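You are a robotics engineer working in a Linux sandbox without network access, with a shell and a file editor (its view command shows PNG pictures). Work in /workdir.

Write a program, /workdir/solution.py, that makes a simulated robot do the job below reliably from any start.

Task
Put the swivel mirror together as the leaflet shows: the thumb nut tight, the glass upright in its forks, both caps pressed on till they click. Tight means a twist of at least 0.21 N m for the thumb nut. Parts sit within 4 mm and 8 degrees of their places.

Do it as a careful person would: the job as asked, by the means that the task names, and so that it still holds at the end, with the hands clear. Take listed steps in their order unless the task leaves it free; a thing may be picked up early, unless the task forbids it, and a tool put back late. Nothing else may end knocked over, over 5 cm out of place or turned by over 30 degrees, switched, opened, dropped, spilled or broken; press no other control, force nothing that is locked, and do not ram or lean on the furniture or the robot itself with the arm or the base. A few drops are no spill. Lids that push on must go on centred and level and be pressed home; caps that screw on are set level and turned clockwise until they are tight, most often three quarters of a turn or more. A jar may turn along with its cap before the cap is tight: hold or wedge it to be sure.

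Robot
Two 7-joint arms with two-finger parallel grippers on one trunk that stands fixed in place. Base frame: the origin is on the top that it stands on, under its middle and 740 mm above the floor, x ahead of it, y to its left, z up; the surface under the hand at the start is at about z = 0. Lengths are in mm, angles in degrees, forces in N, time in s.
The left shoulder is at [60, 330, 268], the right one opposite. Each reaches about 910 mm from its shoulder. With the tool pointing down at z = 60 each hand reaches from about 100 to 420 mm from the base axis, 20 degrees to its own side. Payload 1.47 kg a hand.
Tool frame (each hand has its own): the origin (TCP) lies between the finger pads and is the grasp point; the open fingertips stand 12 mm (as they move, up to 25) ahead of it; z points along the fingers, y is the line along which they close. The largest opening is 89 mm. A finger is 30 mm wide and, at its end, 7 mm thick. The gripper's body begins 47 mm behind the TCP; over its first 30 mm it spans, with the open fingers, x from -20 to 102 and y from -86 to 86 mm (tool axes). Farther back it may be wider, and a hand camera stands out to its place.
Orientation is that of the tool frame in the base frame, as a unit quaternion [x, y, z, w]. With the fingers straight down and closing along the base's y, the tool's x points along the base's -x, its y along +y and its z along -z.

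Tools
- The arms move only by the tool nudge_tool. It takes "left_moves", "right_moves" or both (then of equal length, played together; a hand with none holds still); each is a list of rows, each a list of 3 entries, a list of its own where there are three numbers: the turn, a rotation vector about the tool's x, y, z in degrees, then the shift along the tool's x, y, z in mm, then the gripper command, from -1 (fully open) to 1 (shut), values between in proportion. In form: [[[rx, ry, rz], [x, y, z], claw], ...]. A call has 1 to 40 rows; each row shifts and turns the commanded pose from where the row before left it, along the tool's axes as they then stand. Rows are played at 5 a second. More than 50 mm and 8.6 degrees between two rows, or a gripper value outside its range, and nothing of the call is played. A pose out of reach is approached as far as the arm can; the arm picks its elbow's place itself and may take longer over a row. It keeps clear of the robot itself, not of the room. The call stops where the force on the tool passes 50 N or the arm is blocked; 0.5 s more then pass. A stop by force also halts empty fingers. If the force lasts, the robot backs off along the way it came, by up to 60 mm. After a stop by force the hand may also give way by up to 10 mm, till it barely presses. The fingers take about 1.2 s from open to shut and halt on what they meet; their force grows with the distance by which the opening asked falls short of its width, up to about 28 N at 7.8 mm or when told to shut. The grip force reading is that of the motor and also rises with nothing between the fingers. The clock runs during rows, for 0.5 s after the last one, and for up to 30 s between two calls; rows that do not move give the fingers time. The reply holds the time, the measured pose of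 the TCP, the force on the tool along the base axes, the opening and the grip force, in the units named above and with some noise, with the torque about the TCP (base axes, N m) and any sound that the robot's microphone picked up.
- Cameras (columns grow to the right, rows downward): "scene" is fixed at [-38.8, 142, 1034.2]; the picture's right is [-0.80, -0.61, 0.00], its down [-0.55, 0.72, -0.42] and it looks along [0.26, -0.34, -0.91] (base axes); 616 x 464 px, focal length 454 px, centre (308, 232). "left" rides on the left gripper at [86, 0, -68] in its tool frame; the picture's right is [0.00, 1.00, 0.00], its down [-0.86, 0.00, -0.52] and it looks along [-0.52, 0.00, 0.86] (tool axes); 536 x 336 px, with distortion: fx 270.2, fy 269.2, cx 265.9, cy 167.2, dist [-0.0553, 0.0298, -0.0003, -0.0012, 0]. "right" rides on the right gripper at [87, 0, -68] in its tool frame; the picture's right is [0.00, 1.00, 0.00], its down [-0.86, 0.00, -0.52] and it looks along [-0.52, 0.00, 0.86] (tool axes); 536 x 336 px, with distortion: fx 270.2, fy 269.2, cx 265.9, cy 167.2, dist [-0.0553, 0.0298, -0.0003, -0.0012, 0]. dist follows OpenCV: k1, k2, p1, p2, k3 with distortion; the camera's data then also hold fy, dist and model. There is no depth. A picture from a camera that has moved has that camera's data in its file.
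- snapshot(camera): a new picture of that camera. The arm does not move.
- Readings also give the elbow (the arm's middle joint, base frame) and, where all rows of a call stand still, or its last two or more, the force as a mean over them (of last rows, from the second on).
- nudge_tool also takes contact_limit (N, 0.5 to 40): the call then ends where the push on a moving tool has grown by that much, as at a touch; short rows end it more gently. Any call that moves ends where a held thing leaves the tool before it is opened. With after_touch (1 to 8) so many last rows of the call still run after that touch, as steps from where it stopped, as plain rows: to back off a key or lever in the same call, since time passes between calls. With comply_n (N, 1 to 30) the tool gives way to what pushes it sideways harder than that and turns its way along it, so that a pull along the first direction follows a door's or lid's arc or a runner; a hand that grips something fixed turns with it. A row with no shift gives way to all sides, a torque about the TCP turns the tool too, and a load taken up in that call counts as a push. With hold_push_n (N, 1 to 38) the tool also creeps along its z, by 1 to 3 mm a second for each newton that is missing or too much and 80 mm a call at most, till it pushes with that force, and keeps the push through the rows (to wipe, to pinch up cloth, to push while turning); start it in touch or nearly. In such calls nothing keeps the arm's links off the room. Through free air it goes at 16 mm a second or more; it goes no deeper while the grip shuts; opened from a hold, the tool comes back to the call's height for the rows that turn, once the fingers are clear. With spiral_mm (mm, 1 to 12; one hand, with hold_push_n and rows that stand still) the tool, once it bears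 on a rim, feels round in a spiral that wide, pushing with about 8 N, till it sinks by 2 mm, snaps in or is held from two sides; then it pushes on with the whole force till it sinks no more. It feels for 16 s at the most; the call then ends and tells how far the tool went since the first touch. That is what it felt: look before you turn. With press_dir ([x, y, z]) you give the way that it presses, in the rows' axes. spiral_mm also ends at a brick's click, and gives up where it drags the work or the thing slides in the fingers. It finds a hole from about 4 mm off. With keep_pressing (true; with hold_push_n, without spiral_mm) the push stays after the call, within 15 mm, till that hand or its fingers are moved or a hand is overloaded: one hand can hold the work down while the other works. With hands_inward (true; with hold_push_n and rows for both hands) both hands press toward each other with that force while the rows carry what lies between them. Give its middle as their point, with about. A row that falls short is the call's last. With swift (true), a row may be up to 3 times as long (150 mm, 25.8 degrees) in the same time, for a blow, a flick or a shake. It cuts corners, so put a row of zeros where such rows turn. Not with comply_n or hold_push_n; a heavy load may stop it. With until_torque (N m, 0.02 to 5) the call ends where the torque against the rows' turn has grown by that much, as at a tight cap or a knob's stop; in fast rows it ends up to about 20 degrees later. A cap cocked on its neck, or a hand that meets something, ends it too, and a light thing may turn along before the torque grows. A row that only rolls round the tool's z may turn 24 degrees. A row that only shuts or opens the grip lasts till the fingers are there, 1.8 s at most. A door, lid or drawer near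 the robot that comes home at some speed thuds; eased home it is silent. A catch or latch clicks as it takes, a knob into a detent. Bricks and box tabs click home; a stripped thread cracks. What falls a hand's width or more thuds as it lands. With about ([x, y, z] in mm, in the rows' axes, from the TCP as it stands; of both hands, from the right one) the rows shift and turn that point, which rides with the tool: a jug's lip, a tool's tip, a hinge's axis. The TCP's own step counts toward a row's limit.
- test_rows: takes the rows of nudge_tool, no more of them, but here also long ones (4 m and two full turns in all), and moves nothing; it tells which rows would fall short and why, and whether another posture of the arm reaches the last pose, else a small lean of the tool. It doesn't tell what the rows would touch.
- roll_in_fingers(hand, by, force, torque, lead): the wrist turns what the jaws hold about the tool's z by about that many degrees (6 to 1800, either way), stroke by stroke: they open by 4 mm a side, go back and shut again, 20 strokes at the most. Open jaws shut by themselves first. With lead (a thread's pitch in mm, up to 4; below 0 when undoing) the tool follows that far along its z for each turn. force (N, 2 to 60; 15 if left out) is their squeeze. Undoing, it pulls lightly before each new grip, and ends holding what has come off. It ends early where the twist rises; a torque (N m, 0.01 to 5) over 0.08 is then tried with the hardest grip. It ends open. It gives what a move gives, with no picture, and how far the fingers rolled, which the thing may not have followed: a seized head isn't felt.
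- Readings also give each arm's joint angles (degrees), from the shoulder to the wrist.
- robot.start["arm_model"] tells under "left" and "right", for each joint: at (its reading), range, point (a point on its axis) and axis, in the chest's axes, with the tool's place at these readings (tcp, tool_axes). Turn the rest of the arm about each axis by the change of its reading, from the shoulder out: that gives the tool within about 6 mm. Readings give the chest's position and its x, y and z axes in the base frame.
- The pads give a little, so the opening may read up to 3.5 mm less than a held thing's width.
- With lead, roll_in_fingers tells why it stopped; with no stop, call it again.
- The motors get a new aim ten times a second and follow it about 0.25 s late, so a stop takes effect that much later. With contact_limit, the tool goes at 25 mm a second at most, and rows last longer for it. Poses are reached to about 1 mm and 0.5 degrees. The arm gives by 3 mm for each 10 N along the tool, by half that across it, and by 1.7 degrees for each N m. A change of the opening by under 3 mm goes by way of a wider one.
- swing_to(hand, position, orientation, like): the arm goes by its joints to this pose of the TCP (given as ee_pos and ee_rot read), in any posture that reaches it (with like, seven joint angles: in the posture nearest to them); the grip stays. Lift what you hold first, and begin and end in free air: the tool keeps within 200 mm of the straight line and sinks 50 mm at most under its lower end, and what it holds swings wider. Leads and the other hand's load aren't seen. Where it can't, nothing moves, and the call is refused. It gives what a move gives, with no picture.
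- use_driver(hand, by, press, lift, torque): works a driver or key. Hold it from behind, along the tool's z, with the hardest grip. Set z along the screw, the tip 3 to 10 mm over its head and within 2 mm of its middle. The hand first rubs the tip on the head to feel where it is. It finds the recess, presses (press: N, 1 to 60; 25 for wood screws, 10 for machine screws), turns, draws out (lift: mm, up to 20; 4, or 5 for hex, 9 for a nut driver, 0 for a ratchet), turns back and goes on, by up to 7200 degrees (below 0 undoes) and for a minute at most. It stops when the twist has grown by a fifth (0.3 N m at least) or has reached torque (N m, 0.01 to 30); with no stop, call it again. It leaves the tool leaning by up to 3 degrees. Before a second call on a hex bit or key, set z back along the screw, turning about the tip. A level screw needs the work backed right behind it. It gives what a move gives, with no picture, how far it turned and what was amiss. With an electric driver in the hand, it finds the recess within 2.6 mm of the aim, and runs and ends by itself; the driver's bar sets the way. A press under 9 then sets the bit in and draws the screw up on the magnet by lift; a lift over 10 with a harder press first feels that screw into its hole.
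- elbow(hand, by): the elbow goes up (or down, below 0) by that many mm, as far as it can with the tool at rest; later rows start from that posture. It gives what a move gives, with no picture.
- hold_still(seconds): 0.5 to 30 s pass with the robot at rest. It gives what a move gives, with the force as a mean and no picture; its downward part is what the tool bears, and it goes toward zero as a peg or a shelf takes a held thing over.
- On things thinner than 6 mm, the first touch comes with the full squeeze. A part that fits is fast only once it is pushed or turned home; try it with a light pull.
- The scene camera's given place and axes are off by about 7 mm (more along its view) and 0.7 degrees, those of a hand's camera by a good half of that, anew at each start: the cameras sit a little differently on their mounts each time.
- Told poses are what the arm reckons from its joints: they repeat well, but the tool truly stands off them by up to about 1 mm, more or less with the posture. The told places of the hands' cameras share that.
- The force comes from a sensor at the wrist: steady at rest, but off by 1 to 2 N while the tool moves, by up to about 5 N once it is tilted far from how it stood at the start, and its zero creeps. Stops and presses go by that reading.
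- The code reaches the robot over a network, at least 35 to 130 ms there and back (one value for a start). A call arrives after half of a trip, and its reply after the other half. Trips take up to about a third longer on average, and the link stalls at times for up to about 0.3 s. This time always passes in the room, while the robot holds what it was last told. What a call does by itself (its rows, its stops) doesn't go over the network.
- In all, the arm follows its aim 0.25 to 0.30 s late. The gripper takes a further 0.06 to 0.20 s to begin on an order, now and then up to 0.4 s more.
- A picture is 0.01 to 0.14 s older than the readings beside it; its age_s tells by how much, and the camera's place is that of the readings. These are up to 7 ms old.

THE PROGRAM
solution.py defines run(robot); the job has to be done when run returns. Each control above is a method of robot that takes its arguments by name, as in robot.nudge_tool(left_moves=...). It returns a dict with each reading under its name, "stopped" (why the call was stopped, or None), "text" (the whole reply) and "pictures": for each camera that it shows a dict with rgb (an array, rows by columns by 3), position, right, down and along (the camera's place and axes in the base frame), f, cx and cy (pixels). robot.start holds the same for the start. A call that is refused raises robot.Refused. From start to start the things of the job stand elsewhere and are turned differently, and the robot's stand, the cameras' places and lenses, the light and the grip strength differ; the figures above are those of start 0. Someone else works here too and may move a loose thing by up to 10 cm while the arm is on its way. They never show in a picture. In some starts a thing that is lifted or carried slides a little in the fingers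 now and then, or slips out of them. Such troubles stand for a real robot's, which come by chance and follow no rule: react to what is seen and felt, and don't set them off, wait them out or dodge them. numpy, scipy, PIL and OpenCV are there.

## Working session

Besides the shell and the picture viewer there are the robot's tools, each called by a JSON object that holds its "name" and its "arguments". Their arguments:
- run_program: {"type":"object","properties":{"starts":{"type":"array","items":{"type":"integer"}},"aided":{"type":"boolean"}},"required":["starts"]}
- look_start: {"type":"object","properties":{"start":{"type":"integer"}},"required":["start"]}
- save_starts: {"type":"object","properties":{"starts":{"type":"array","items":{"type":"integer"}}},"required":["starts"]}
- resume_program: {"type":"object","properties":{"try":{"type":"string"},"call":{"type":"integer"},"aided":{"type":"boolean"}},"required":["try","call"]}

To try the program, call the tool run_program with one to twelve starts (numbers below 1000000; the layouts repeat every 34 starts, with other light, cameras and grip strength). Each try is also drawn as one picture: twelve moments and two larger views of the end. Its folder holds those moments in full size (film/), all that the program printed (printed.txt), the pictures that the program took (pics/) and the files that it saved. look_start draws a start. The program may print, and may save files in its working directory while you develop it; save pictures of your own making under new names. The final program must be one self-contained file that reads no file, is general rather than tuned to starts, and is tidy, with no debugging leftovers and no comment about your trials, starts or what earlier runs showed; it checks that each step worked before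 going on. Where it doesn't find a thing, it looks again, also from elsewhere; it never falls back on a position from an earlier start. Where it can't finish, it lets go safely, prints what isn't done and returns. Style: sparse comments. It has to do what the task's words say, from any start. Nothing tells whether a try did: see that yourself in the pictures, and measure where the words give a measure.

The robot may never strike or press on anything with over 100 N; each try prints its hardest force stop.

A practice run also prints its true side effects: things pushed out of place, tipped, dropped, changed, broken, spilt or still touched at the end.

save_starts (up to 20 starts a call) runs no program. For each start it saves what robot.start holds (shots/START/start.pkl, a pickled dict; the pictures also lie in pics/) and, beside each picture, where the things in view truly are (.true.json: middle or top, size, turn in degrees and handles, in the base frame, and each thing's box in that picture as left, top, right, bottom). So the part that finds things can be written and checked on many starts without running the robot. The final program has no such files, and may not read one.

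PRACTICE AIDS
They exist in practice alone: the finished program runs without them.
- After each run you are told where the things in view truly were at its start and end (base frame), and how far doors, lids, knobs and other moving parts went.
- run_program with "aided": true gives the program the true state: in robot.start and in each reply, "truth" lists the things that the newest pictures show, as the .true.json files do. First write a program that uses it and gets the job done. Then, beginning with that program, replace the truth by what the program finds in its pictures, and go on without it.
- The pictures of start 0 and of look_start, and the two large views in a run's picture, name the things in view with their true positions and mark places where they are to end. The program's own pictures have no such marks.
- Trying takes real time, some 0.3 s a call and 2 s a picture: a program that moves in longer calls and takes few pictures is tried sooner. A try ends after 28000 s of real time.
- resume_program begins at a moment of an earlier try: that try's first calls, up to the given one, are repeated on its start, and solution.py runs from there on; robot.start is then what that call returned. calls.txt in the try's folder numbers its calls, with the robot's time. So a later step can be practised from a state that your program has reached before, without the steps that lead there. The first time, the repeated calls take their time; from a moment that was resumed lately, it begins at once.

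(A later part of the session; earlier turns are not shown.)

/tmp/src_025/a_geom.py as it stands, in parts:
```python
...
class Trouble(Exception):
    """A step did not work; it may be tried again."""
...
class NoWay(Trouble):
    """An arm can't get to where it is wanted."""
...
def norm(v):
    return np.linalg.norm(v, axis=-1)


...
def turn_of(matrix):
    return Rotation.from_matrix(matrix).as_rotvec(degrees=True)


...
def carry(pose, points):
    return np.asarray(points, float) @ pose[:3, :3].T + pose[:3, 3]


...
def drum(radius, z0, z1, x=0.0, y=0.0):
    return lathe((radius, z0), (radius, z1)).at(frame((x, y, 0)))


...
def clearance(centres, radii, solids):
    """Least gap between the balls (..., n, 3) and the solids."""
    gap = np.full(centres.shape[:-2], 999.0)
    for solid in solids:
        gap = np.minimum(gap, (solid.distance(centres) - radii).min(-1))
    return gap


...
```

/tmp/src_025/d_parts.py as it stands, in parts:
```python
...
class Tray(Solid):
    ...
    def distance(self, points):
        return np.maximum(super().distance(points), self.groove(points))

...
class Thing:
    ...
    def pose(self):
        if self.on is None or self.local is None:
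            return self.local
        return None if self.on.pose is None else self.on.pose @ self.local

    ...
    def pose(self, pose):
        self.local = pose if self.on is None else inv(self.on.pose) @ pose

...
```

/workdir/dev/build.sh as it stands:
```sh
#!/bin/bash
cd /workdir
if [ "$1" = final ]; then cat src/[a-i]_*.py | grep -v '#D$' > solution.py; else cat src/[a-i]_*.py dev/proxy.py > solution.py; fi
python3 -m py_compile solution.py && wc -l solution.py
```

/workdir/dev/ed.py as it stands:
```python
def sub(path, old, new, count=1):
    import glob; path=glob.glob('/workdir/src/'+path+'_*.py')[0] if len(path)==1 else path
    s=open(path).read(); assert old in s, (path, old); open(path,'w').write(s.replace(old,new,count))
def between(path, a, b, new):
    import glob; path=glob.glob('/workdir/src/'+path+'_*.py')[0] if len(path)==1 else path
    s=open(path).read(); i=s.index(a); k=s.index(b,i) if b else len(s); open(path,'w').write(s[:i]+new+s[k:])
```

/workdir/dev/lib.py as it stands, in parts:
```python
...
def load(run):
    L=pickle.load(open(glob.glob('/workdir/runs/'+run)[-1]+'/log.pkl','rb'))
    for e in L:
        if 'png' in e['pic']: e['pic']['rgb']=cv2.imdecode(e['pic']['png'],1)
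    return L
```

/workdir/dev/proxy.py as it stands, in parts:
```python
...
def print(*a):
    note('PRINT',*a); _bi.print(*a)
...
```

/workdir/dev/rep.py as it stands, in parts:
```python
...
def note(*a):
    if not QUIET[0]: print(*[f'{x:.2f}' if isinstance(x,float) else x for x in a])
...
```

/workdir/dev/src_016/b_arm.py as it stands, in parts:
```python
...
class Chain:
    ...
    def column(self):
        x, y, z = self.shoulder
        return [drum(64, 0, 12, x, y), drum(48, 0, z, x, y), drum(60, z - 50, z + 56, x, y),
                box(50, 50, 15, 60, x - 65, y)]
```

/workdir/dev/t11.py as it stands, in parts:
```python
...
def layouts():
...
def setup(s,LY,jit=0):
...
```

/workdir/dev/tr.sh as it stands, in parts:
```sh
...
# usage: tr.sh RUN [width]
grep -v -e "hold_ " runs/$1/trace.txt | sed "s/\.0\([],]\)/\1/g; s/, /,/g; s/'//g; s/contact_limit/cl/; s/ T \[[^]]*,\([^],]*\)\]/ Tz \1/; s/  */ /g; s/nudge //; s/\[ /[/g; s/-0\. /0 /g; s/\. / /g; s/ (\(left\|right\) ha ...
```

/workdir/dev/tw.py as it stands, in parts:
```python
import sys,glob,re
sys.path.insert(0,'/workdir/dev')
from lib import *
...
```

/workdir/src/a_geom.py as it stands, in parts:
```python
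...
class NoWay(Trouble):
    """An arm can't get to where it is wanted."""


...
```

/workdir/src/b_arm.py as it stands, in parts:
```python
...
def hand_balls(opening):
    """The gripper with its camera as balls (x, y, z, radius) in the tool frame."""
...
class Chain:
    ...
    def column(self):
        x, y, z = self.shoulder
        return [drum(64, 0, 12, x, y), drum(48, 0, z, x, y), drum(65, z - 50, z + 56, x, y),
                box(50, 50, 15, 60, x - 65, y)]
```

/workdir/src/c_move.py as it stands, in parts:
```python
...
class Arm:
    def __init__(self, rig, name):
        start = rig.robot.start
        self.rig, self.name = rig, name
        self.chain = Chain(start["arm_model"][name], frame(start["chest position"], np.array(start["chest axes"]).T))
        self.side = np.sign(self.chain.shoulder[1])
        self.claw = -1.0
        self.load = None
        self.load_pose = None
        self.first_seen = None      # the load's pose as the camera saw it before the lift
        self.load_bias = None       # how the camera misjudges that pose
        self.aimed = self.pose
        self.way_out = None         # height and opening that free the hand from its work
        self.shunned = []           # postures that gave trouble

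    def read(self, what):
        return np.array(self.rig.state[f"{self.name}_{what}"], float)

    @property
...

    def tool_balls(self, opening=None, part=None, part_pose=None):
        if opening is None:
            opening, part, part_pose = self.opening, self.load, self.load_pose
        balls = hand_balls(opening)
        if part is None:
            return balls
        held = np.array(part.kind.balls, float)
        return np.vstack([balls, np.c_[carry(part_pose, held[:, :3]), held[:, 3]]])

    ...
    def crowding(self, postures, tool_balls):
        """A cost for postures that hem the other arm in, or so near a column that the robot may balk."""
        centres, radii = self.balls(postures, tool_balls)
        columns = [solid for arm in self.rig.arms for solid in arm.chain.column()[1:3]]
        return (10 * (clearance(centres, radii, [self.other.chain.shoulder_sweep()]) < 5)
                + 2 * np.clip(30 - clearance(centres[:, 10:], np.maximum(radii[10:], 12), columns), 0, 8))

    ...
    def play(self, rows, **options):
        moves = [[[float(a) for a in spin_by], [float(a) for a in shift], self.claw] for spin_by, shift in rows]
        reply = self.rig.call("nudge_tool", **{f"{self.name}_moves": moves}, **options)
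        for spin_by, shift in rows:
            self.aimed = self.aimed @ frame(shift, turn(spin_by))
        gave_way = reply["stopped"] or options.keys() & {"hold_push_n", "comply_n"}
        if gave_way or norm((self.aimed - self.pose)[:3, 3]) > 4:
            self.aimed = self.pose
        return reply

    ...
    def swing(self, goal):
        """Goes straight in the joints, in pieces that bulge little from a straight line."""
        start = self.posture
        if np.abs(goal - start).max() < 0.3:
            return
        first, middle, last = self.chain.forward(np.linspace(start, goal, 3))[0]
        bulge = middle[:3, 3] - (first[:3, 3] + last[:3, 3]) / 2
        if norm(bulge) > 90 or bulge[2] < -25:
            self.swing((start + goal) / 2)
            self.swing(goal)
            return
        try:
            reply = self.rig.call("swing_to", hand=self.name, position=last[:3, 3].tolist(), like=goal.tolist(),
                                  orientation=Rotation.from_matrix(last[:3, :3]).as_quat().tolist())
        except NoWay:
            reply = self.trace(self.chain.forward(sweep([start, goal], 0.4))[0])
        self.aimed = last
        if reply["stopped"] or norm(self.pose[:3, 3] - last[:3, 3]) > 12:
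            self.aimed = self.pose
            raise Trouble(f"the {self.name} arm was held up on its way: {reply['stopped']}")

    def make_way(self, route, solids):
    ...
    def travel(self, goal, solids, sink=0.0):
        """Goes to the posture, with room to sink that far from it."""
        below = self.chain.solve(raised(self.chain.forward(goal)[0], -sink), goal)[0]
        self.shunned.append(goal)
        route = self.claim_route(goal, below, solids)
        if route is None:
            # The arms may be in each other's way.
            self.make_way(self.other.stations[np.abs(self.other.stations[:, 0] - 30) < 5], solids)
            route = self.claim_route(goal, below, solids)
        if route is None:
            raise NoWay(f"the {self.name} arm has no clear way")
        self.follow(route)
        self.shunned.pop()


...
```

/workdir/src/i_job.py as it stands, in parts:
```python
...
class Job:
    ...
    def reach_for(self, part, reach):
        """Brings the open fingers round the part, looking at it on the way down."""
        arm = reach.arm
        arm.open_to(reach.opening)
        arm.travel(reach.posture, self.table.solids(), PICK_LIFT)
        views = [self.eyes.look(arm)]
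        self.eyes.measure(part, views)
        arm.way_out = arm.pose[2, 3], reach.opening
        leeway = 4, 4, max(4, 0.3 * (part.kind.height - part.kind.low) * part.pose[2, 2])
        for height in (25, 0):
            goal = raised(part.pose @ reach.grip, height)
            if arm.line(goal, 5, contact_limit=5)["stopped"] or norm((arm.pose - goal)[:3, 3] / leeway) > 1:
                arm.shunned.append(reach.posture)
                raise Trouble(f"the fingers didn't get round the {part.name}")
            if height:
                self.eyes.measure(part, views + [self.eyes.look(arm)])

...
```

```bash
cd /workdir && dev/build.sh && cat > dev/t42.py <<'E'
from t11 import *
from collections import Counter
LY=layouts(); f,j=setup(19,LY)
out=pickle.load(open('runs/030_start19/probe.pkl','rb'))
print(Counter((re.sub(r'[-\d.]+','',t)[-60:]) for _,_,t in out))
ok=np.array(['no clear' not in t for _,_,t in out]); print(ok.mean())
col=drum(48,0,268,60,330); sh=drum(60,218,324,60,330)
F=[]
for op,G,t in out:
    b=hand_balls(op); c=carry(G,b[:,:3]); g=col.distance(c)-b[:,3]; h=sh.distance(c)-b[:,3]
    idx=np.arange(len(b)); fin=(idx<38)&(idx%19<15); kn=(idx<38)&np.isin(idx%19,(15,16)); body=((idx<38)&(idx%19>16))|(idx==38)|(idx==42); cam=np.isin(idx,(39,40,41))
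    F.append([g[fin].min(),g[kn].min(),g[body].min(),g[cam].min(),h[kn].min(),h[body].min(),h[cam].min()])
F=np.array(F)
print('min gaps among accepted',F[ok].min(0).round(),np.percentile(F[ok],3,axis=0).round())
for k in np.argsort(F[:,0])[::3]: print(ok[k]*1,out[k][0],F[k].round())
print((ok[:80]!=ok[220:]).sum(),ok[:80].sum(),ok[220:].sum())
pickle.dump((F,ok),open('/tmp/F.pkl','wb'))
E
OMP_NUM_THREADS=1 python3 dev/t42.py
```

```text
2185 solution.py
Counter({'every row is in reach': 137, ' with the tool turned by [, , ] degrees about the base axes)': 94, '  degrees; no clear posture reaches the last pose from here)': 55, '  degrees; another posture of the arm reaches the last pose)': 14})
0.5033333333333333
min gaps among accepted [23. 20. 14. 12. 48. 13. 14.] [28. 25. 23. 17. 51. 22. 18.]
0 48 [  9.  26.  26. 130. 109.  57. 164.]
0 48 [  9.   9.  32.  13. 102.  61.  52.]
0 36 [ 10.  36.  23. 135.  64.  13. 136.]
0 48 [ 11.  39.  25. 136. 115.  56. 169.]
0 48 [13. 47. 71. 36. 93. 92. 25.]
0 36 [ 14.  15.  25. 118.  49.  15. 122.]
0 48 [15.  9. 41. 29. 55. 44. 17.]
0 36 [ 15.  38.  29. 138. 114.  58. 171.]
0 48 [ 18.  34.  65.  41. 136. 125.  61.]
0 48 [ 20.  32.  53.  10. 110.  77.  51.]
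0 48 [20. 28. 61. 40. 80. 78. 29.]
0 48 [ 20.  50.  31. 145. 120.  60. 175.]
0 36 [ 21.  56.  71.  14. 133. 112.  47.]
1 36 [ 23.  36.  65.  41. 136. 125.  61.]
0 48 [23. 38. 65. 29. 72. 69. 18.]
1 48 [ 24.  30.  52.  19. 109.  77.  55.]
1 48 [ 25.  47.  41. 149.  71.  31. 149.]
0 48 [ 26.  19.  41. 123. 106.  65. 161.]
0 48 [ 27.  72.  87.  43. 111. 108.  32.]
1 48 [ 28.  62.  78.  22. 136. 118.  51.]
1 36 [ 29.  61.  78.  22. 136. 118.  51.]
0 48 [ 29.  58.  40. 153.  80.  30. 153.]
0 48 [ 30.  77.  87.  41. 113. 109.  30.]
1 36 [ 30.  73.  92.  49. 157. 147.  67.]
1 36 [ 31.  68.  81.  19. 140. 119.  49.]
1 48 [ 31.  45.  48. 150. 117.  70. 180.]
0 48 [ 31.  56.  46. 156.  78.  36. 156.]
1 48 [ 32.  70.  81.  19. 140. 119.  49.]
1 48 [ 32.  33.  56.  30. 109.  81.  60.]
1 48 [ 33.  22.  46. 123.  51.  37. 128.]
1 36 [ 33.  64.  39. 155. 129.  64. 183.]
1 48 [ 33.  69.  83.  24. 140. 122.  52.]
1 48 [33. 27. 59. 46. 63. 59. 34.]
0 36 [ 34.  61.  46. 159.  82.  36. 158.]
0 48 [34. 17. 46. 51. 56. 48. 39.]
1 48 [ 35.  57.  86.  58. 147. 140.  73.]
1 48 [ 35.  50.  70.  19. 118.  92.  54.]
0 48 [ 35.  60.  50. 160.  81.  39. 160.]
0 48 [36. 33. 42. 14. 50. 34. 14.]
0 48 [36. 51. 78. 41. 82. 81. 30.]
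1 48 [ 37.  69.  43. 158. 130.  67. 186.]
1 36 [ 38.  67.  47. 162. 130.  69. 189.]
1 48 [38. 63. 86. 40. 91. 90. 28.]
1 48 [ 39.  85.  97.  51. 163. 152.  68.]
0 36 [39. 35. 42. 14. 50. 34. 14.]
1 48 [ 39.  57.  83.  43. 132. 119.  62.]
0 48 [ 39.  50.  17. 137. 110.  55. 151.]
0 36 [40. 49. 79. 57. 92. 94. 45.]
0 48 [40. 71. 90. 37. 98. 95. 25.]
0 48 [ 40.  27.  40. 123.  44.  32. 114.]
1 48 [ 41.  39.  56. 144. 113.  75. 176.]
0 48 [ 41.  28.  41. 124.  45.  33. 116.]
1 48 [ 42.  33.  56.  51. 108.  82.  71.]
1 36 [ 43.  53.  20. 140. 111.  56. 154.]
0 48 [45. 36. 66. 58. 67. 66. 46.]
1 48 [45. 45. 76. 54. 75. 75. 42.]
1 36 [ 45.  42.  56. 144. 114.  75. 176.]
0 48 [ 45.  35.  47.  42. 102.  63.  76.]
1 48 [46. 35. 58. 55. 57. 52. 44.]
1 48 [ 46.  29.  52. 126.  54.  48. 131.]
1 48 [ 46.  76.  55. 169.  95.  44. 168.]
1 48 [47. 30. 52. 63. 53. 47. 52.]
1 48 [ 47.  56.  28. 146.  67.  19. 136.]
1 48 [48. 65. 84. 28. 83. 77. 18.]
1 48 [48. 26. 45. 69. 49. 41. 57.]
1 48 [ 49.  55.  32. 147.  66.  23. 138.]
0 36 [ 49.  86.  99.  38. 111. 106.  26.]
1 36 [ 49.  41.  61.  50. 111.  86.  71.]
0 36 [50. 40. 66. 58. 68. 66. 46.]
1 48 [ 50.  62.  27. 148. 116.  59. 160.]
1 36 [ 51.  61.  27. 148. 116.  59. 160.]
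1 48 [ 52.  26.  45. 113.  50.  42. 120.]
1 48 [ 53.  38.  51. 134.  51.  43. 125.]
1 48 [ 53.  36.  57.  69. 108.  83.  84.]
0 48 [ 54.  25.  41. 115.  98.  59. 133.]
1 36 [ 54.  65.  29. 151.  75.  20. 142.]
0 48 [ 54.  23.  41.  83. 103.  68.  91.]
1 48 [ 54.  39.  62. 136.  60.  57. 140.]
1 48 [ 55.  69.  27. 151. 120.  59. 163.]
1 48 [56. 34. 58. 74. 63. 59. 62.]
1 48 [ 56.  31.  47. 122. 100.  63. 139.]
0 48 [ 57.  33.  49. 127. 101.  66. 142.]
0 48 [57. 21. 37. 89. 47. 34. 77.]
1 48 [ 58.  52.  63.  39. 110.  75.  78.]
1 48 [ 59.  37.  58. 128.  57.  53. 133.]
1 48 [ 60.  76.  28. 153. 124.  60. 165.]
1 48 [ 61.  32.  51. 116.  53.  47. 123.]
1 48 [ 62.  96. 113.  55. 119. 118.  43.]
1 36 [ 62.  36.  49. 127. 102.  66. 142.]
1 36 [ 63. 101. 112.  47. 125. 118.  36.]
1 48 [ 63.  62.  52. 158.  71.  42. 149.]
1 48 [ 65. 104. 112.  47. 125. 118.  36.]
1 36 [ 65.  40.  62.  76. 132. 117.  87.]
1 48 [ 66.  79.  40. 163. 126.  66. 173.]
1 48 [ 67. 105. 115.  52. 127. 121.  40.]
1 48 [ 67.  70.  76.  27. 120.  85.  72.]
1 48 [ 69.  73.  53. 167.  80.  43. 157.]
1 48 [ 70.  79.  49. 169.  86.  39. 159.]
0 36 [ 76.  86.  86.  12. 131.  90.  67.]
1 36 [ 77.  89.  50. 174.  95.  40. 164.]
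6 36 42
```

```bash
cd /workdir && cat > /tmp/a.py <<'E'
import pickle,numpy as np,itertools
F,ok=pickle.load(open('/tmp/F.pkl','rb'))
def auc(o):
    g=(F-o).min(1); return (g[ok][:,None]>g[~ok]).mean()
print(auc(np.zeros(7)),auc(np.array([8,0,0,0,5,5,5])),auc(np.array([8,0,0,0,0,0,0])))
rg=np.random.default_rng(0); o=np.zeros(7)
for k in range(6000):
    n=o+rg.normal(0,3,7)*(rg.random(7)<.4)
    if auc(n)>=auc(o): o=n
print((o-o[1]).round(),auc(o))
for o in np.zeros(7),np.array([8,0,0,0,5,5,5]):
    g=(F-o).min(1); print([(b,int(((g>=b)&(g<b+4)).sum()),round(float(ok[(g>=b)&(g<b+4)].mean()),2)) for b in range(8,40,4)])
E
python3 /tmp/a.py
```

```text
0.7610560469354194 0.773989955109116 0.7696786523845505
[  1.   0. -12. -16.  23. -19.   4.] 0.8467042979687986
[(8, 27, 0.07), (12, 26, 0.23), (16, 34, 0.32), (20, 32, 0.47), (24, 45, 0.49), (28, 42, 0.55), (32, 45, 0.64), (36, 31, 0.84)]
[(8, 31, 0.19), (12, 27, 0.44), (16, 31, 0.29), (20, 42, 0.43), (24, 54, 0.61), (28, 36, 0.72), (32, 29, 0.76), (36, 26, 0.88)]
```

```bash
cd /workdir && cat > /tmp/e.py <<'E'
import sys; sys.path.insert(0,'/workdir/dev')
from ed import *
sub('c','''+ 2 * np.clip(30 - clearance(centres[:, 10:], np.maximum(radii[10:], 12), columns), 0, 8))''','''+ np.clip(40 - clearance(centres[:, 10:], radii[10:], columns), 0, 14))''')
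sub('b','drum(65, z - 50, z + 56, x, y)','drum(60, z - 50, z + 56, x, y)')
sub('a','''    """An arm can't get to where it is wanted."""
''','''    """An arm can't get to where it is wanted; nothing was touched."""
    weight = 0.5
''')
sub('c','''        self.aimed = last
        if reply["stopped"] or norm(self.pose[:3, 3] - last[:3, 3]) > 12:
            self.aimed = self.pose
            raise Trouble(f"the {self.name} arm was held up on its way: {reply['stopped']}")
''','''        self.aimed = self.pose
        if reply["stopped"]:
            raise Trouble(f"the {self.name} arm was held up on its way: {reply['stopped']}")
        if not self.is_at(last, 12):
            raise NoWay(f"the {self.name} arm fell short")
        self.aimed = last
''')
sub('c','''        if gave_way or norm((self.aimed - self.pose)[:3, 3]) > 4:''','''        if gave_way or not self.is_at(self.aimed, 4):''')
sub('c','''    def tool_balls(self''','''    def is_at(self, goal, leeway):
        return norm((self.pose - goal)[:3, 3] / leeway) < 1 and norm(turn_of(goal[:3, :3].T @ self.pose[:3, :3])) < 4

    def tool_balls(self''')
sub('i','''or norm((arm.pose - goal)[:3, 3] / leeway) > 1:''','''or not arm.is_at(goal, leeway):''')
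E
python3 /tmp/e.py; dev/build.sh; grep -n "import" src/*.py; cat src/d_parts.py src/e_view.py; sed -n 255,280p src/h_eyes.py
```

```text
2191 solution.py
src/a_geom.py:2:import math
src/a_geom.py:3:import re
src/a_geom.py:4:from contextlib import contextmanager, suppress
src/a_geom.py:5:from copy import copy
src/a_geom.py:6:from dataclasses import dataclass, replace
src/a_geom.py:7:from functools import cached_property, partial
src/a_geom.py:8:from itertools import product
src/a_geom.py:10:import cv2
src/a_geom.py:11:import numpy as np
src/a_geom.py:12:from scipy.sparse.csgraph import dijkstra
src/a_geom.py:13:from scipy.spatial.transform import Rotation
# ---------------------------------------------------------------- the things on the table

TABLE, PALE, PINK, WOOD, GOLD, DARK = range(6)
ROD_TOP, POST_SPAN, POST_LENGTH, THREAD_PITCH = 124.0, 74.0, 115.0, 1.25
TILTS = (0, 15, 30, 42, 55, -15, -32)


@dataclass(eq=False)
class Kind:
    """Shapes are given standing upright on z = 0, long side along x."""
    name: str
    colour: int
    solids: list
    marks: tuple = ()           # holes and flat faces whose outlines show
    is_round: bool = True
    stands: bool = True         # by itself
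    width: float = 0.0          # between the fingers
    low: float = 0.0            # height of the fingertips on it
    yaws: tuple = tuple(range(0, 360, 15))
    tilts: tuple = TILTS        # of the hand that fits it
    balls: tuple = ()           # its bulk when carried
    falls: tuple = ()           # angles about x at which it can come to lie

    @cached_property
    def corners(self):
        return np.vstack([solid.corners for solid in self.solids])

    @property
    def height(self):
        return self.corners[:, 2].max()

    def grounded(self, pose):
        return raised(pose, -carry(pose, self.corners)[:, 2].min())


def hoop(radius, count):
    return [(radius * math.cos(a), radius * math.sin(a)) for a in np.arange(count) * 2 * math.pi / count]


def prong(side, z0, z1):
    arc = [(8 * math.sin(a), side * 8 * math.cos(a), z) for a in np.linspace(-1.12, 1.12, 13) for z in (z0, z1)]
    return Solid(frame((0, side * 5.5, (z0 + z1) / 2)), (5.5, 2, (z1 - z0) / 2), False, np.array(arc))


def underside(radius, height):
    return lathe((radius, -height)).at(spin(X * 180))


class Tray(Solid):
    """The dish, with the groove between its hub and its rim."""

    def groove(self, points):
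        p = carry(inv(self.pose), points)
        return np.minimum(18 - np.abs(norm(p[..., :2]) - 31), p[..., 2] + 3.5)

    def distance(self, points):
        return np.maximum(super().distance(points), self.groove(points))

    def hides(self, points, eye):
        return super().hides(points, eye) & (self.groove(points) < 0)


FOOT = Kind("foot", PALE, [lathe((61.3, 7.6), (12, 18)), drum(4, 18, ROD_TOP)])
DISH = Kind("dish", PINK, [lathe((49.8, 0), (54.1, 15), shape=Tray)], (lathe((4.3, 18)),), width=24, low=6.5,
            tilts=(42, 55), balls=[(x, y, 12, 11) for x, y in [(0, 0), *hoop(22, 6), *hoop(44, 16)]])
SLEEVE = Kind("sleeve", PALE, [drum(11, 0, 60)], (lathe((4.3, 60)), underside(4.3, 0)), width=22, low=30,
              balls=[(0, 0, z, 12) for z in (12, 30, 50)], falls=(90,))
BAR = Kind("cross bar", PINK, [box(175.6, 22, 0, 16)],
           (lathe((4.4, 16)), *(box(6.5, 12.5, 16, 16, x) for x in (-POST_SPAN, POST_SPAN))), is_round=False,
           width=22, low=3, yaws=(0, 180), balls=[(x, 0, 11, 11) for x in range(-80, 81, 16)], falls=(90, -90))
NUT = Kind("thumb nut", GOLD, [drum(14.7, 4, 15), replace(drum(9, 0, 4), outlined=False)],
           (lathe((4.1, 15)), lathe((14.7, 15)), underside(4.1, 0), underside(9, 4), underside(14.7, 4)),
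           width=28.5, low=2.5, tilts=(0,), balls=[(0, 0, 15, 15)], falls=(90, 180))
POST = Kind("post", PALE, [drum(8, 15, 94), box(6, 12, 0, 15), *(prong(s, 94, POST_LENGTH) for s in (-1, 1))],
            tuple(prong(s, POST_LENGTH, POST_LENGTH) for s in (-1, 1)), is_round=False, width=16, low=66,
            stands=False, balls=[(0, 0, z, 9) for z in range(9, 110, 11)])
GLASS = Kind("glass", PINK,
             [lathe((57.4, -7), (60, -4.2), (60, 4.2), (57.4, 7)).at(frame(Z * 60, turn(X * 90))),
              *(drum(3, 65, 83).at(frame(Z * 60, turn(Y * side))) for side in (-90, 90))],
             is_round=False, stands=False, width=14, low=84, yaws=(0, 180),
             balls=[(x, 0, 60 + z, 9) for x, z in hoop(52, 24) + hoop(26, 8)]
             + [(x, 0, 60, 5) for x in (-79, -68, 68, 79)])
CAP = Kind("cap", GOLD, [lathe((11, 0), (11, 14), (10.3, 16.7), (8.4, 19.2), (5.5, 20.9), (1.9, 21.9))],
           (underside(8.3, 0),), width=23, low=3, tilts=(0, 15, -15), balls=[(0, 0, 12, 12)], falls=(90, 117, 180))
POST_HOLDER = Kind("post holder", WOOD, [box(120, 50, 0, 18)], is_round=False)
GLASS_HOLDER = Kind("glass holder", WOOD, [box(108, 44, 0, 30)], is_round=False)
LEAFLET = Kind("leaflet", PALE, [box(422, 6, 0, 303).at(frame((0, -95, 2), turn(X * -30))), box(400, 193, 0, 4)],
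               is_round=False)


class Thing:
    """Its pose is None while unknown; it goes along with the thing that it is on."""

    def __init__(self, kind, on=None, local=None):
        self.kind, self.name, self.on, self.local = kind, kind.name, on, local
        self.lost = on is None
        self.level = 0.0        # height at which it was found
        self.leeway = 0.0       # grows each time it seemed to have moved but had not

    @property
    def pose(self):
        if self.on is None or self.local is None:
            return self.local
        return None if self.on.pose is None else self.on.pose @ self.local

    @pose.setter
    def pose(self, pose):
        self.local = pose if self.on is None else inv(self.on.pose) @ pose

    @property
    def root(self):
        return self if self.on is None else self.on.root

    def lose(self, near):
        self.on, self.local, self.lost = None, frame(near * (1, 1, 0)), True
        self.level = self.leeway = 0.0

    def rests_on(self, base):
        return self.on is not None and (self.on is base or self.on.rests_on(base))

    @property
    def solids(self):
        pose = self.pose
        return [] if pose is None else [solid.at(pose) for solid in self.kind.solids]

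    @property
    def shapes(self):
        marks = [mark.at(self.pose) for mark in self.kind.marks]
        return [solid for solid in self.solids if solid.outlined] + [mark for mark in marks if mark.pose[2, 2] > -0.5]


# ---------------------------------------------------------------- pictures

def log_colour(rgb):
    red, green, blue = np.log(cv2.GaussianBlur(rgb.astype(np.float32), (0, 0), 0.6) + 12).transpose(2, 0, 1)
    return np.dstack([red - green, blue - green, green])


def told_pose(picture):
    axes = np.array([picture[key] for key in ("right", "down", "along")], float).T
    return frame(picture["position"], Rotation.from_matrix(axes).as_matrix())


def finger_solids(opening):
    tip, pad = tip_reach(opening), opening / 2
    return [solid for side in (-1, 1) for solid in (box(33, 12, tip - 40, tip + 2, y=side * (pad + 4.3)),
                                                    box(33, 20, tip - 60, tip - 20, y=side * (pad + 9)),
                                                    box(33, 50, -90, tip - 42, y=side * (pad + 24)))]


class Camera:
    def __init__(self, picture, tool):
        self.focal = np.array([picture["f"], picture.get("fy", picture["f"])], float)
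        self.centre = np.array([picture["cx"], picture["cy"]], float)
        self.dist = np.array(picture.get("dist", np.zeros(5)), float)
        self.size = np.array(picture["rgb"].shape[1::-1])
        self.told = self.mount = inv(tool) @ told_pose(picture)
        self.table = None

    def learn_table(self, pictures):
        """The table top is the bluest large surface; colours are judged against it."""
        colours = np.vstack([log_colour(rgb)[::4, ::4].reshape(-1, 3) for rgb in pictures])
        colours = colours[colours[:, 2] > np.median(colours[:, 2]) - 0.35]
        blueness = colours[:, 1] - colours[:, 0]
        self.table = np.median(colours[blueness > np.percentile(blueness, 60)], 0)


class View:
    """What a hand's camera shows, or would show, from one pose of the tool."""

    def __init__(self, camera, tool, opening, rgb=None, load=()):
        self.camera, self.tool, self.opening, self.rgb = camera, tool, opening, rgb
        self.in_hand = [solid.at(tool) for solid in (*finger_solids(opening), *load)]

    @property
    def pose(self):
        return self.tool @ self.camera.mount

    @cached_property
    def classes(self):
        red, blue, light = (log_colour(self.rgb) - self.camera.table).transpose(2, 0, 1)
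        depth, hue = np.hypot(red, blue), np.degrees(np.arctan2(-blue, red))
        return np.select([(depth > 0.22) & (np.abs(hue) < 28), (depth > 0.27) & (hue > 57) & (hue < 100),
                          (depth > 0.3) & (hue > 28) & (hue < 100), (light < -0.6) & (depth > 0.06), depth < 0.085],
                         [PINK, GOLD, WOOD, DARK, TABLE], PALE).astype(np.uint8)

    @cached_property
    def tones(self):
        mix = np.array([[0.2, 0.3, 0.1], [1, -1, 0], [0, -1, 1]], np.float32)
        return cv2.GaussianBlur(self.rgb.astype(np.float32), (0, 0), 0.6) @ mix.T

    def local(self, points):
        pose = self.pose
        return (points - pose[:3, 3]) @ pose[:3, :3]

    def project(self, points):
        local = self.local(points)
        x, y = np.moveaxis(local[..., :2] / np.maximum(local[..., 2:], 5), -1, 0)
        k1, k2, p1, p2, k3 = self.camera.dist
        r = np.minimum(x * x + y * y, 2.0)
        scale = 1 + r * (k1 + r * (k2 + r * k3)) + 2 * (p1 * y + p2 * x)
        return np.stack([x * scale + p2 * r, y * scale + p1 * r], -1) * self.camera.focal + self.camera.centre

    def at_height(self, pixels, height):
        flat = (np.array(pixels, float).reshape(-1, 1, 2) - self.camera.centre) / self.camera.focal
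        flat = cv2.undistortPoints(flat, np.eye(3), self.camera.dist)[:, 0]
        rays, eye = np.c_[flat, np.ones(len(flat))] @ self.pose[:3, :3].T, self.pose[:3, 3]
        return eye + rays * ((height - eye[2]) / np.minimum(rays[:, 2:], -0.05))

    def sees(self, points, solids=()):
        """Which points are in the picture and not behind the fingers or the solids."""
        pixels = self.project(points)
        seen = (pixels > 3).all(1) & (pixels < self.camera.size - 4).all(1) & (self.local(points)[:, 2] > 20)
        for solid in (*self.in_hand, *solids):
            if seen.any():
                seen[seen] = ~solid.hides(points[seen], self.pose[:3, 3])
        return seen

    def classes_at(self, points):
        seen, found = self.sees(points), np.full(len(points), -1)
        columns, rows = np.rint(self.project(points[seen])).astype(int).T
        found[seen] = self.classes[rows, columns]
        return found

    def without(self, colour, solids):
        """A copy for finding that colour, blind to it on the solids and with the pink parts as background."""
        view, pixels = copy(self), np.argwhere(self.classes == colour)
        view.classes = np.where((self.classes == PINK) & (colour != PINK), TABLE, self.classes)
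        if len(pixels):
            rows, columns = pixels[~self.sees(self.at_height(pixels[:, ::-1], 0), solids)].T
            view.classes[rows, columns] = DARK
        return view

    def blobs(self, colour):
        mask = cv2.morphologyEx((self.classes == colour).astype(np.uint8), cv2.MORPH_OPEN, np.ones((3, 3)))
        count, labels, stats, _ = cv2.connectedComponentsWithStats(mask)
        for label, (left, top, width, height, _) in enumerate(stats[1:], 1):
            yield np.argwhere(labels[top:top + height, left:left + width] == label)[:, ::-1] + (left, top)

    def overlap(self, solid, colour):
        """How well the colour fills the solid's outline, how much table is round it, and the weight of this."""
        hull = cv2.convexHull(self.project(solid.corners).astype(np.float32))[:, 0]
        area = cv2.contourArea(hull)
        rim = int(np.clip(math.sqrt(area) * 0.35, 4, 25))
        bounds = np.clip([hull.min(0) - rim, hull.max(0) + rim + 2], 0, self.camera.size)
        (left, top), (right, bottom) = bounds.astype(int)
        if area < 4 or right <= left or bottom <= top:
            return 0.0, 0.0, 0.0
        classes = self.classes[top:bottom, left:right]
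        fine = np.zeros((3 * (bottom - top), 3 * (right - left)), np.uint8)
        cv2.fillConvexPoly(fine, np.rint((hull - (left, top)) * 3 + 1).astype(np.int32), 1)
        inside = np.ascontiguousarray(fine[1::3, 1::3])
        within = np.bincount(classes[inside > 0], minlength=6)
        around = np.bincount(classes[cv2.dilate(inside, np.ones((2 * rim + 1,) * 2, np.uint8)) > inside], minlength=6)
        known = 0.7 * (within[colour] + within[TABLE]) + 0.3 * (within.sum() - within[DARK])
        return (within[colour] / max(known + around[colour], 1), around[TABLE] / max(around.sum() - around[DARK], 1),
                known / math.sqrt(area))

    def outline(self, shape, solids):
        """Visible points on the shape's outline, with their outward directions in the picture."""
        local = self.local(shape.corners)
        if local[:, 2].min() < 5:
            return np.zeros((0, 3)), np.zeros((0, 2))
        flat = local[:, :2] / local[:, 2:] * self.camera.focal
        order = cv2.convexHull(flat.astype(np.float32), returnPoints=False)[:, 0]
        order = np.r_[order, order[0]]
        run = np.r_[0, np.cumsum(norm(np.diff(flat[order], axis=0)))]
        stops = np.arange(1, run[-1] - 0.1, 3.0)
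        points, nexts = (np.stack([np.interp(at, run, axis) for axis in shape.corners[order].T], 1)
                         for at in (stops, stops + 0.1))
        seen = self.sees(points, [solid for solid in solids if not np.allclose(solid.pose, shape.pose)])
        along = unit(self.project(nexts[seen]) - self.project(points[seen]))
        return points[seen], along[:, ::-1] * (1, -1)

    def finger_outline(self):
        """The same for the wide open fingers."""
        tip, pad = 10.8, 44.45
        lines = [((15, pad + 2.5, tip), (15, pad + 5.5, tip), Z),
                 ((10, pad - 0.55, tip - 1), (-10, pad - 0.55, tip - 1), -Y),
                 ((-15, pad + 0.2, tip - 6), (-15, pad + 0.2, tip - 30), -Y),
                 ((15, pad + 7.6, tip - 2), (15, pad + 7.6, tip - 14), Y)]
        points, normals = [], []
        for (first, last, out), side in product(lines, ((1, 1, 1), (1, -1, 1))):
            line = np.linspace(first, last, 8)
            pixels, beside = (self.project(carry(self.tool, p * side)) for p in (line, line + out))
            normal = unit(pixels[-1] - pixels[0])[::-1] * (1, -1)
            points.append(carry(self.tool, line * side))
            normals += [normal * np.sign(normal @ (beside[0] - pixels[0]))] * 8
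        return np.vstack(points), np.array(normals)

    def finger_shift(self, brightest):
        """Roughly how far the camera sits from where it is thought to, going by the dark fingers."""
        points, normals = self.finger_outline()
        across = np.arange(-13, 13.1, 0.65)
        shifts = np.array(list(product(across, across, np.arange(-21, 21.1, 1.5))))
        pixels = self.project(points - (shifts @ self.pose[:3, :3].T)[:, None])
        outside, inside = (np.clip(np.rint(pixels + normals * by), 0, self.camera.size - 1).astype(int).T
                           for by in (2, -2))
        light = np.log(brightest.max(2) + 12.0)
        contrast = np.clip(light[outside[1], outside[0]] - light[inside[1], inside[0]], 0, 0.7)
        return shifts[contrast.sum(0).argmax()]

    def edges(self, points, normals, reach):
        """How far along its normal the best edge near each point lies, and whether there is one."""
        steps = np.arange(-reach - 1, reach + 1.01, 0.5)
        samples = (self.project(points)[:, None] + steps[:, None] * normals[:, None]).astype(np.float32)
        profile = cv2.remap(self.tones, samples[..., 0], samples[..., 1], cv2.INTER_CUBIC,
                            borderMode=cv2.BORDER_REPLICATE)
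        slope = norm(profile[:, 2:] - profile[:, :-2])
        before, here, after = slope[:, :-2], slope[:, 1:-1], slope[:, 2:]
        merit = np.where((here >= before) & (here > after), here / (1 + (steps[2:-2] / reach) ** 2), 0)
        best = np.arange(len(points)), merit.argmax(1)
        between = (after[best] - before[best]) / np.maximum(2 * here[best] - before[best] - after[best], 1e-6) / 4
        return steps[2:-2][best[1]] + np.clip(between, -0.25, 0.25), merit[best] > 2.5

    def leverage(self, points, normals, pivot):
        """Pixels that the points move along their normals for each mm and degree about the pivot."""
        pixels = self.project(points)
        shifts = np.stack([((self.project(points + 0.1 * axis) - pixels) * normals).sum(1) * 10
                           for axis in pivot[:3, :3].T], 1)
        return np.hstack([shifts, np.radians(np.cross(carry(inv(pivot), points), shifts))])


def twist(values):
    return frame(values[:3], turn(values[3:]))


def robust_step(rows, offsets, weights, values, spreads, scale):
    """Least squares step that discounts outliers and keeps the values within about their spreads."""
    step = np.zeros(len(values))
    for _ in range(6):
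        weighted = rows.T * weights / (1 + ((offsets - rows @ step) / scale) ** 2)
        step = np.linalg.solve(weighted @ rows + np.diag(spreads ** -2), weighted @ offsets - values / spreads ** 2)
    return step



    def fit_glass(self, views):
        """Follows how the glass has swivelled in its forks."""
        glass, found = self.table.glass, []
        pins = glass.pose @ frame(Z * 60)
        rim = [(x, y, 60 + z) for x, z in hoop(59, 48) for y in (-4, 4)]
        starts = [pins @ spin(X * angle) @ frame(Z * -60) for angle in (0, -9, 9)]
        for glass.pose in *starts, self.table.best_turn(glass, pins, X, rim, views):
            self.fit(glass, views, (0, 0, 0, 5, 0, 0), pivot=pins)
            found.append((self.fit(glass, views, (0.5, 0.5, 0, 5, 0, 0), pivot=pins), glass.pose))
        glass.pose = best_of(found)
        return max(quality for quality, _ in found)

    def glass_tilt(self, arm):
        """By how many degrees the glass leans, about the bar's length."""
        glass, views = self.table.glass, [self.look(arm)]
        self.measure(glass, views)
        if self.fit_glass(views) < 0.45:
            raise Trouble("the glass doesn't show in its forks")
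        return wrap(turn_of(glass.local[:3, :3])[0], 180)
```

```bash
cd /workdir && cat runs/0{1[4-9],2[0-9]}_*/printed.txt | grep -E "slipped|is not where" | sed 's/left\|right//' | sort | uniq -c | sort -rn; ls -d runs/0{1[4-9],2[0-9]}_* | wc -l; grep -l "Not done" runs/02[3-9]_*/printed.txt | while read f; do echo $f; tail -4 $f | cut -c1-100; done
cat > /tmp/e.py <<'E'
import sys; sys.path.insert(0,'/workdir/dev')
from ed import *
sub('c','''        if gave_way or not self.is_at(self.aimed, 4):
''','''        if gave_way or not self.is_at(self.aimed, 4):
            gave_way or note('  OFFAIM', (self.aimed - self.pose)[:3, 3], turn_of(self.aimed[:3, :3].T @ self.pose[:3, :3]))  #D
''')
E
python3 /tmp/e.py; dev/build.sh
```

```text
     29 the foot is not where it was
     19 the dish is not where it was
     16 the thumb nut slipped out of the  hand
     12 the cross bar is not where it was
     11 the cap is not where it was
      9 the dish slipped out of the  hand
      9 the cross bar slipped out of the  hand
      7 the thumb nut is not where it was
      4 the cap slipped out of the  hand
      2 the sleeve slipped out of the  hand
      1 the post slipped out of the  hand
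134
runs/023_start139/printed.txt
the post is nowhere to be seen
the post is nowhere to be seen
the post is nowhere to be seen
Not done: fit the post; fit the glass; set the glass upright; fit the cap; fit the cap; see that the
runs/024_start155/printed.txt
the fingers shut to 0 mm, which is not the thumb nut's width
the fingers shut to 0 mm, which is not the thumb nut's width
the fingers shut to 0 mm, which is not the thumb nut's width
Not done: fit the thumb nut; tighten the thumb nut; fit the post; fit the post; fit the glass; set t
runs/025_start171/printed.txt
the thumb nut is nowhere to be seen
the thumb nut can't be brought to its place
the thumb nut can't be brought to its place
Not done: fit the thumb nut; tighten the thumb nut; fit the post; fit the post; fit the glass; set t
runs/025_start174/printed.txt
the cap slipped out of the right hand
the cap is nowhere to be seen
the cap is nowhere to be seen
Not done: fit the cap; see that the glass is still upright
runs/028_start210/printed.txt
the fingers didn't get round the post
the fingers didn't get round the post
the fingers didn't get round the post
Not done: fit the post; fit the post; fit the glass; set the glass upright; fit the cap; fit the cap
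2192 solution.py
```

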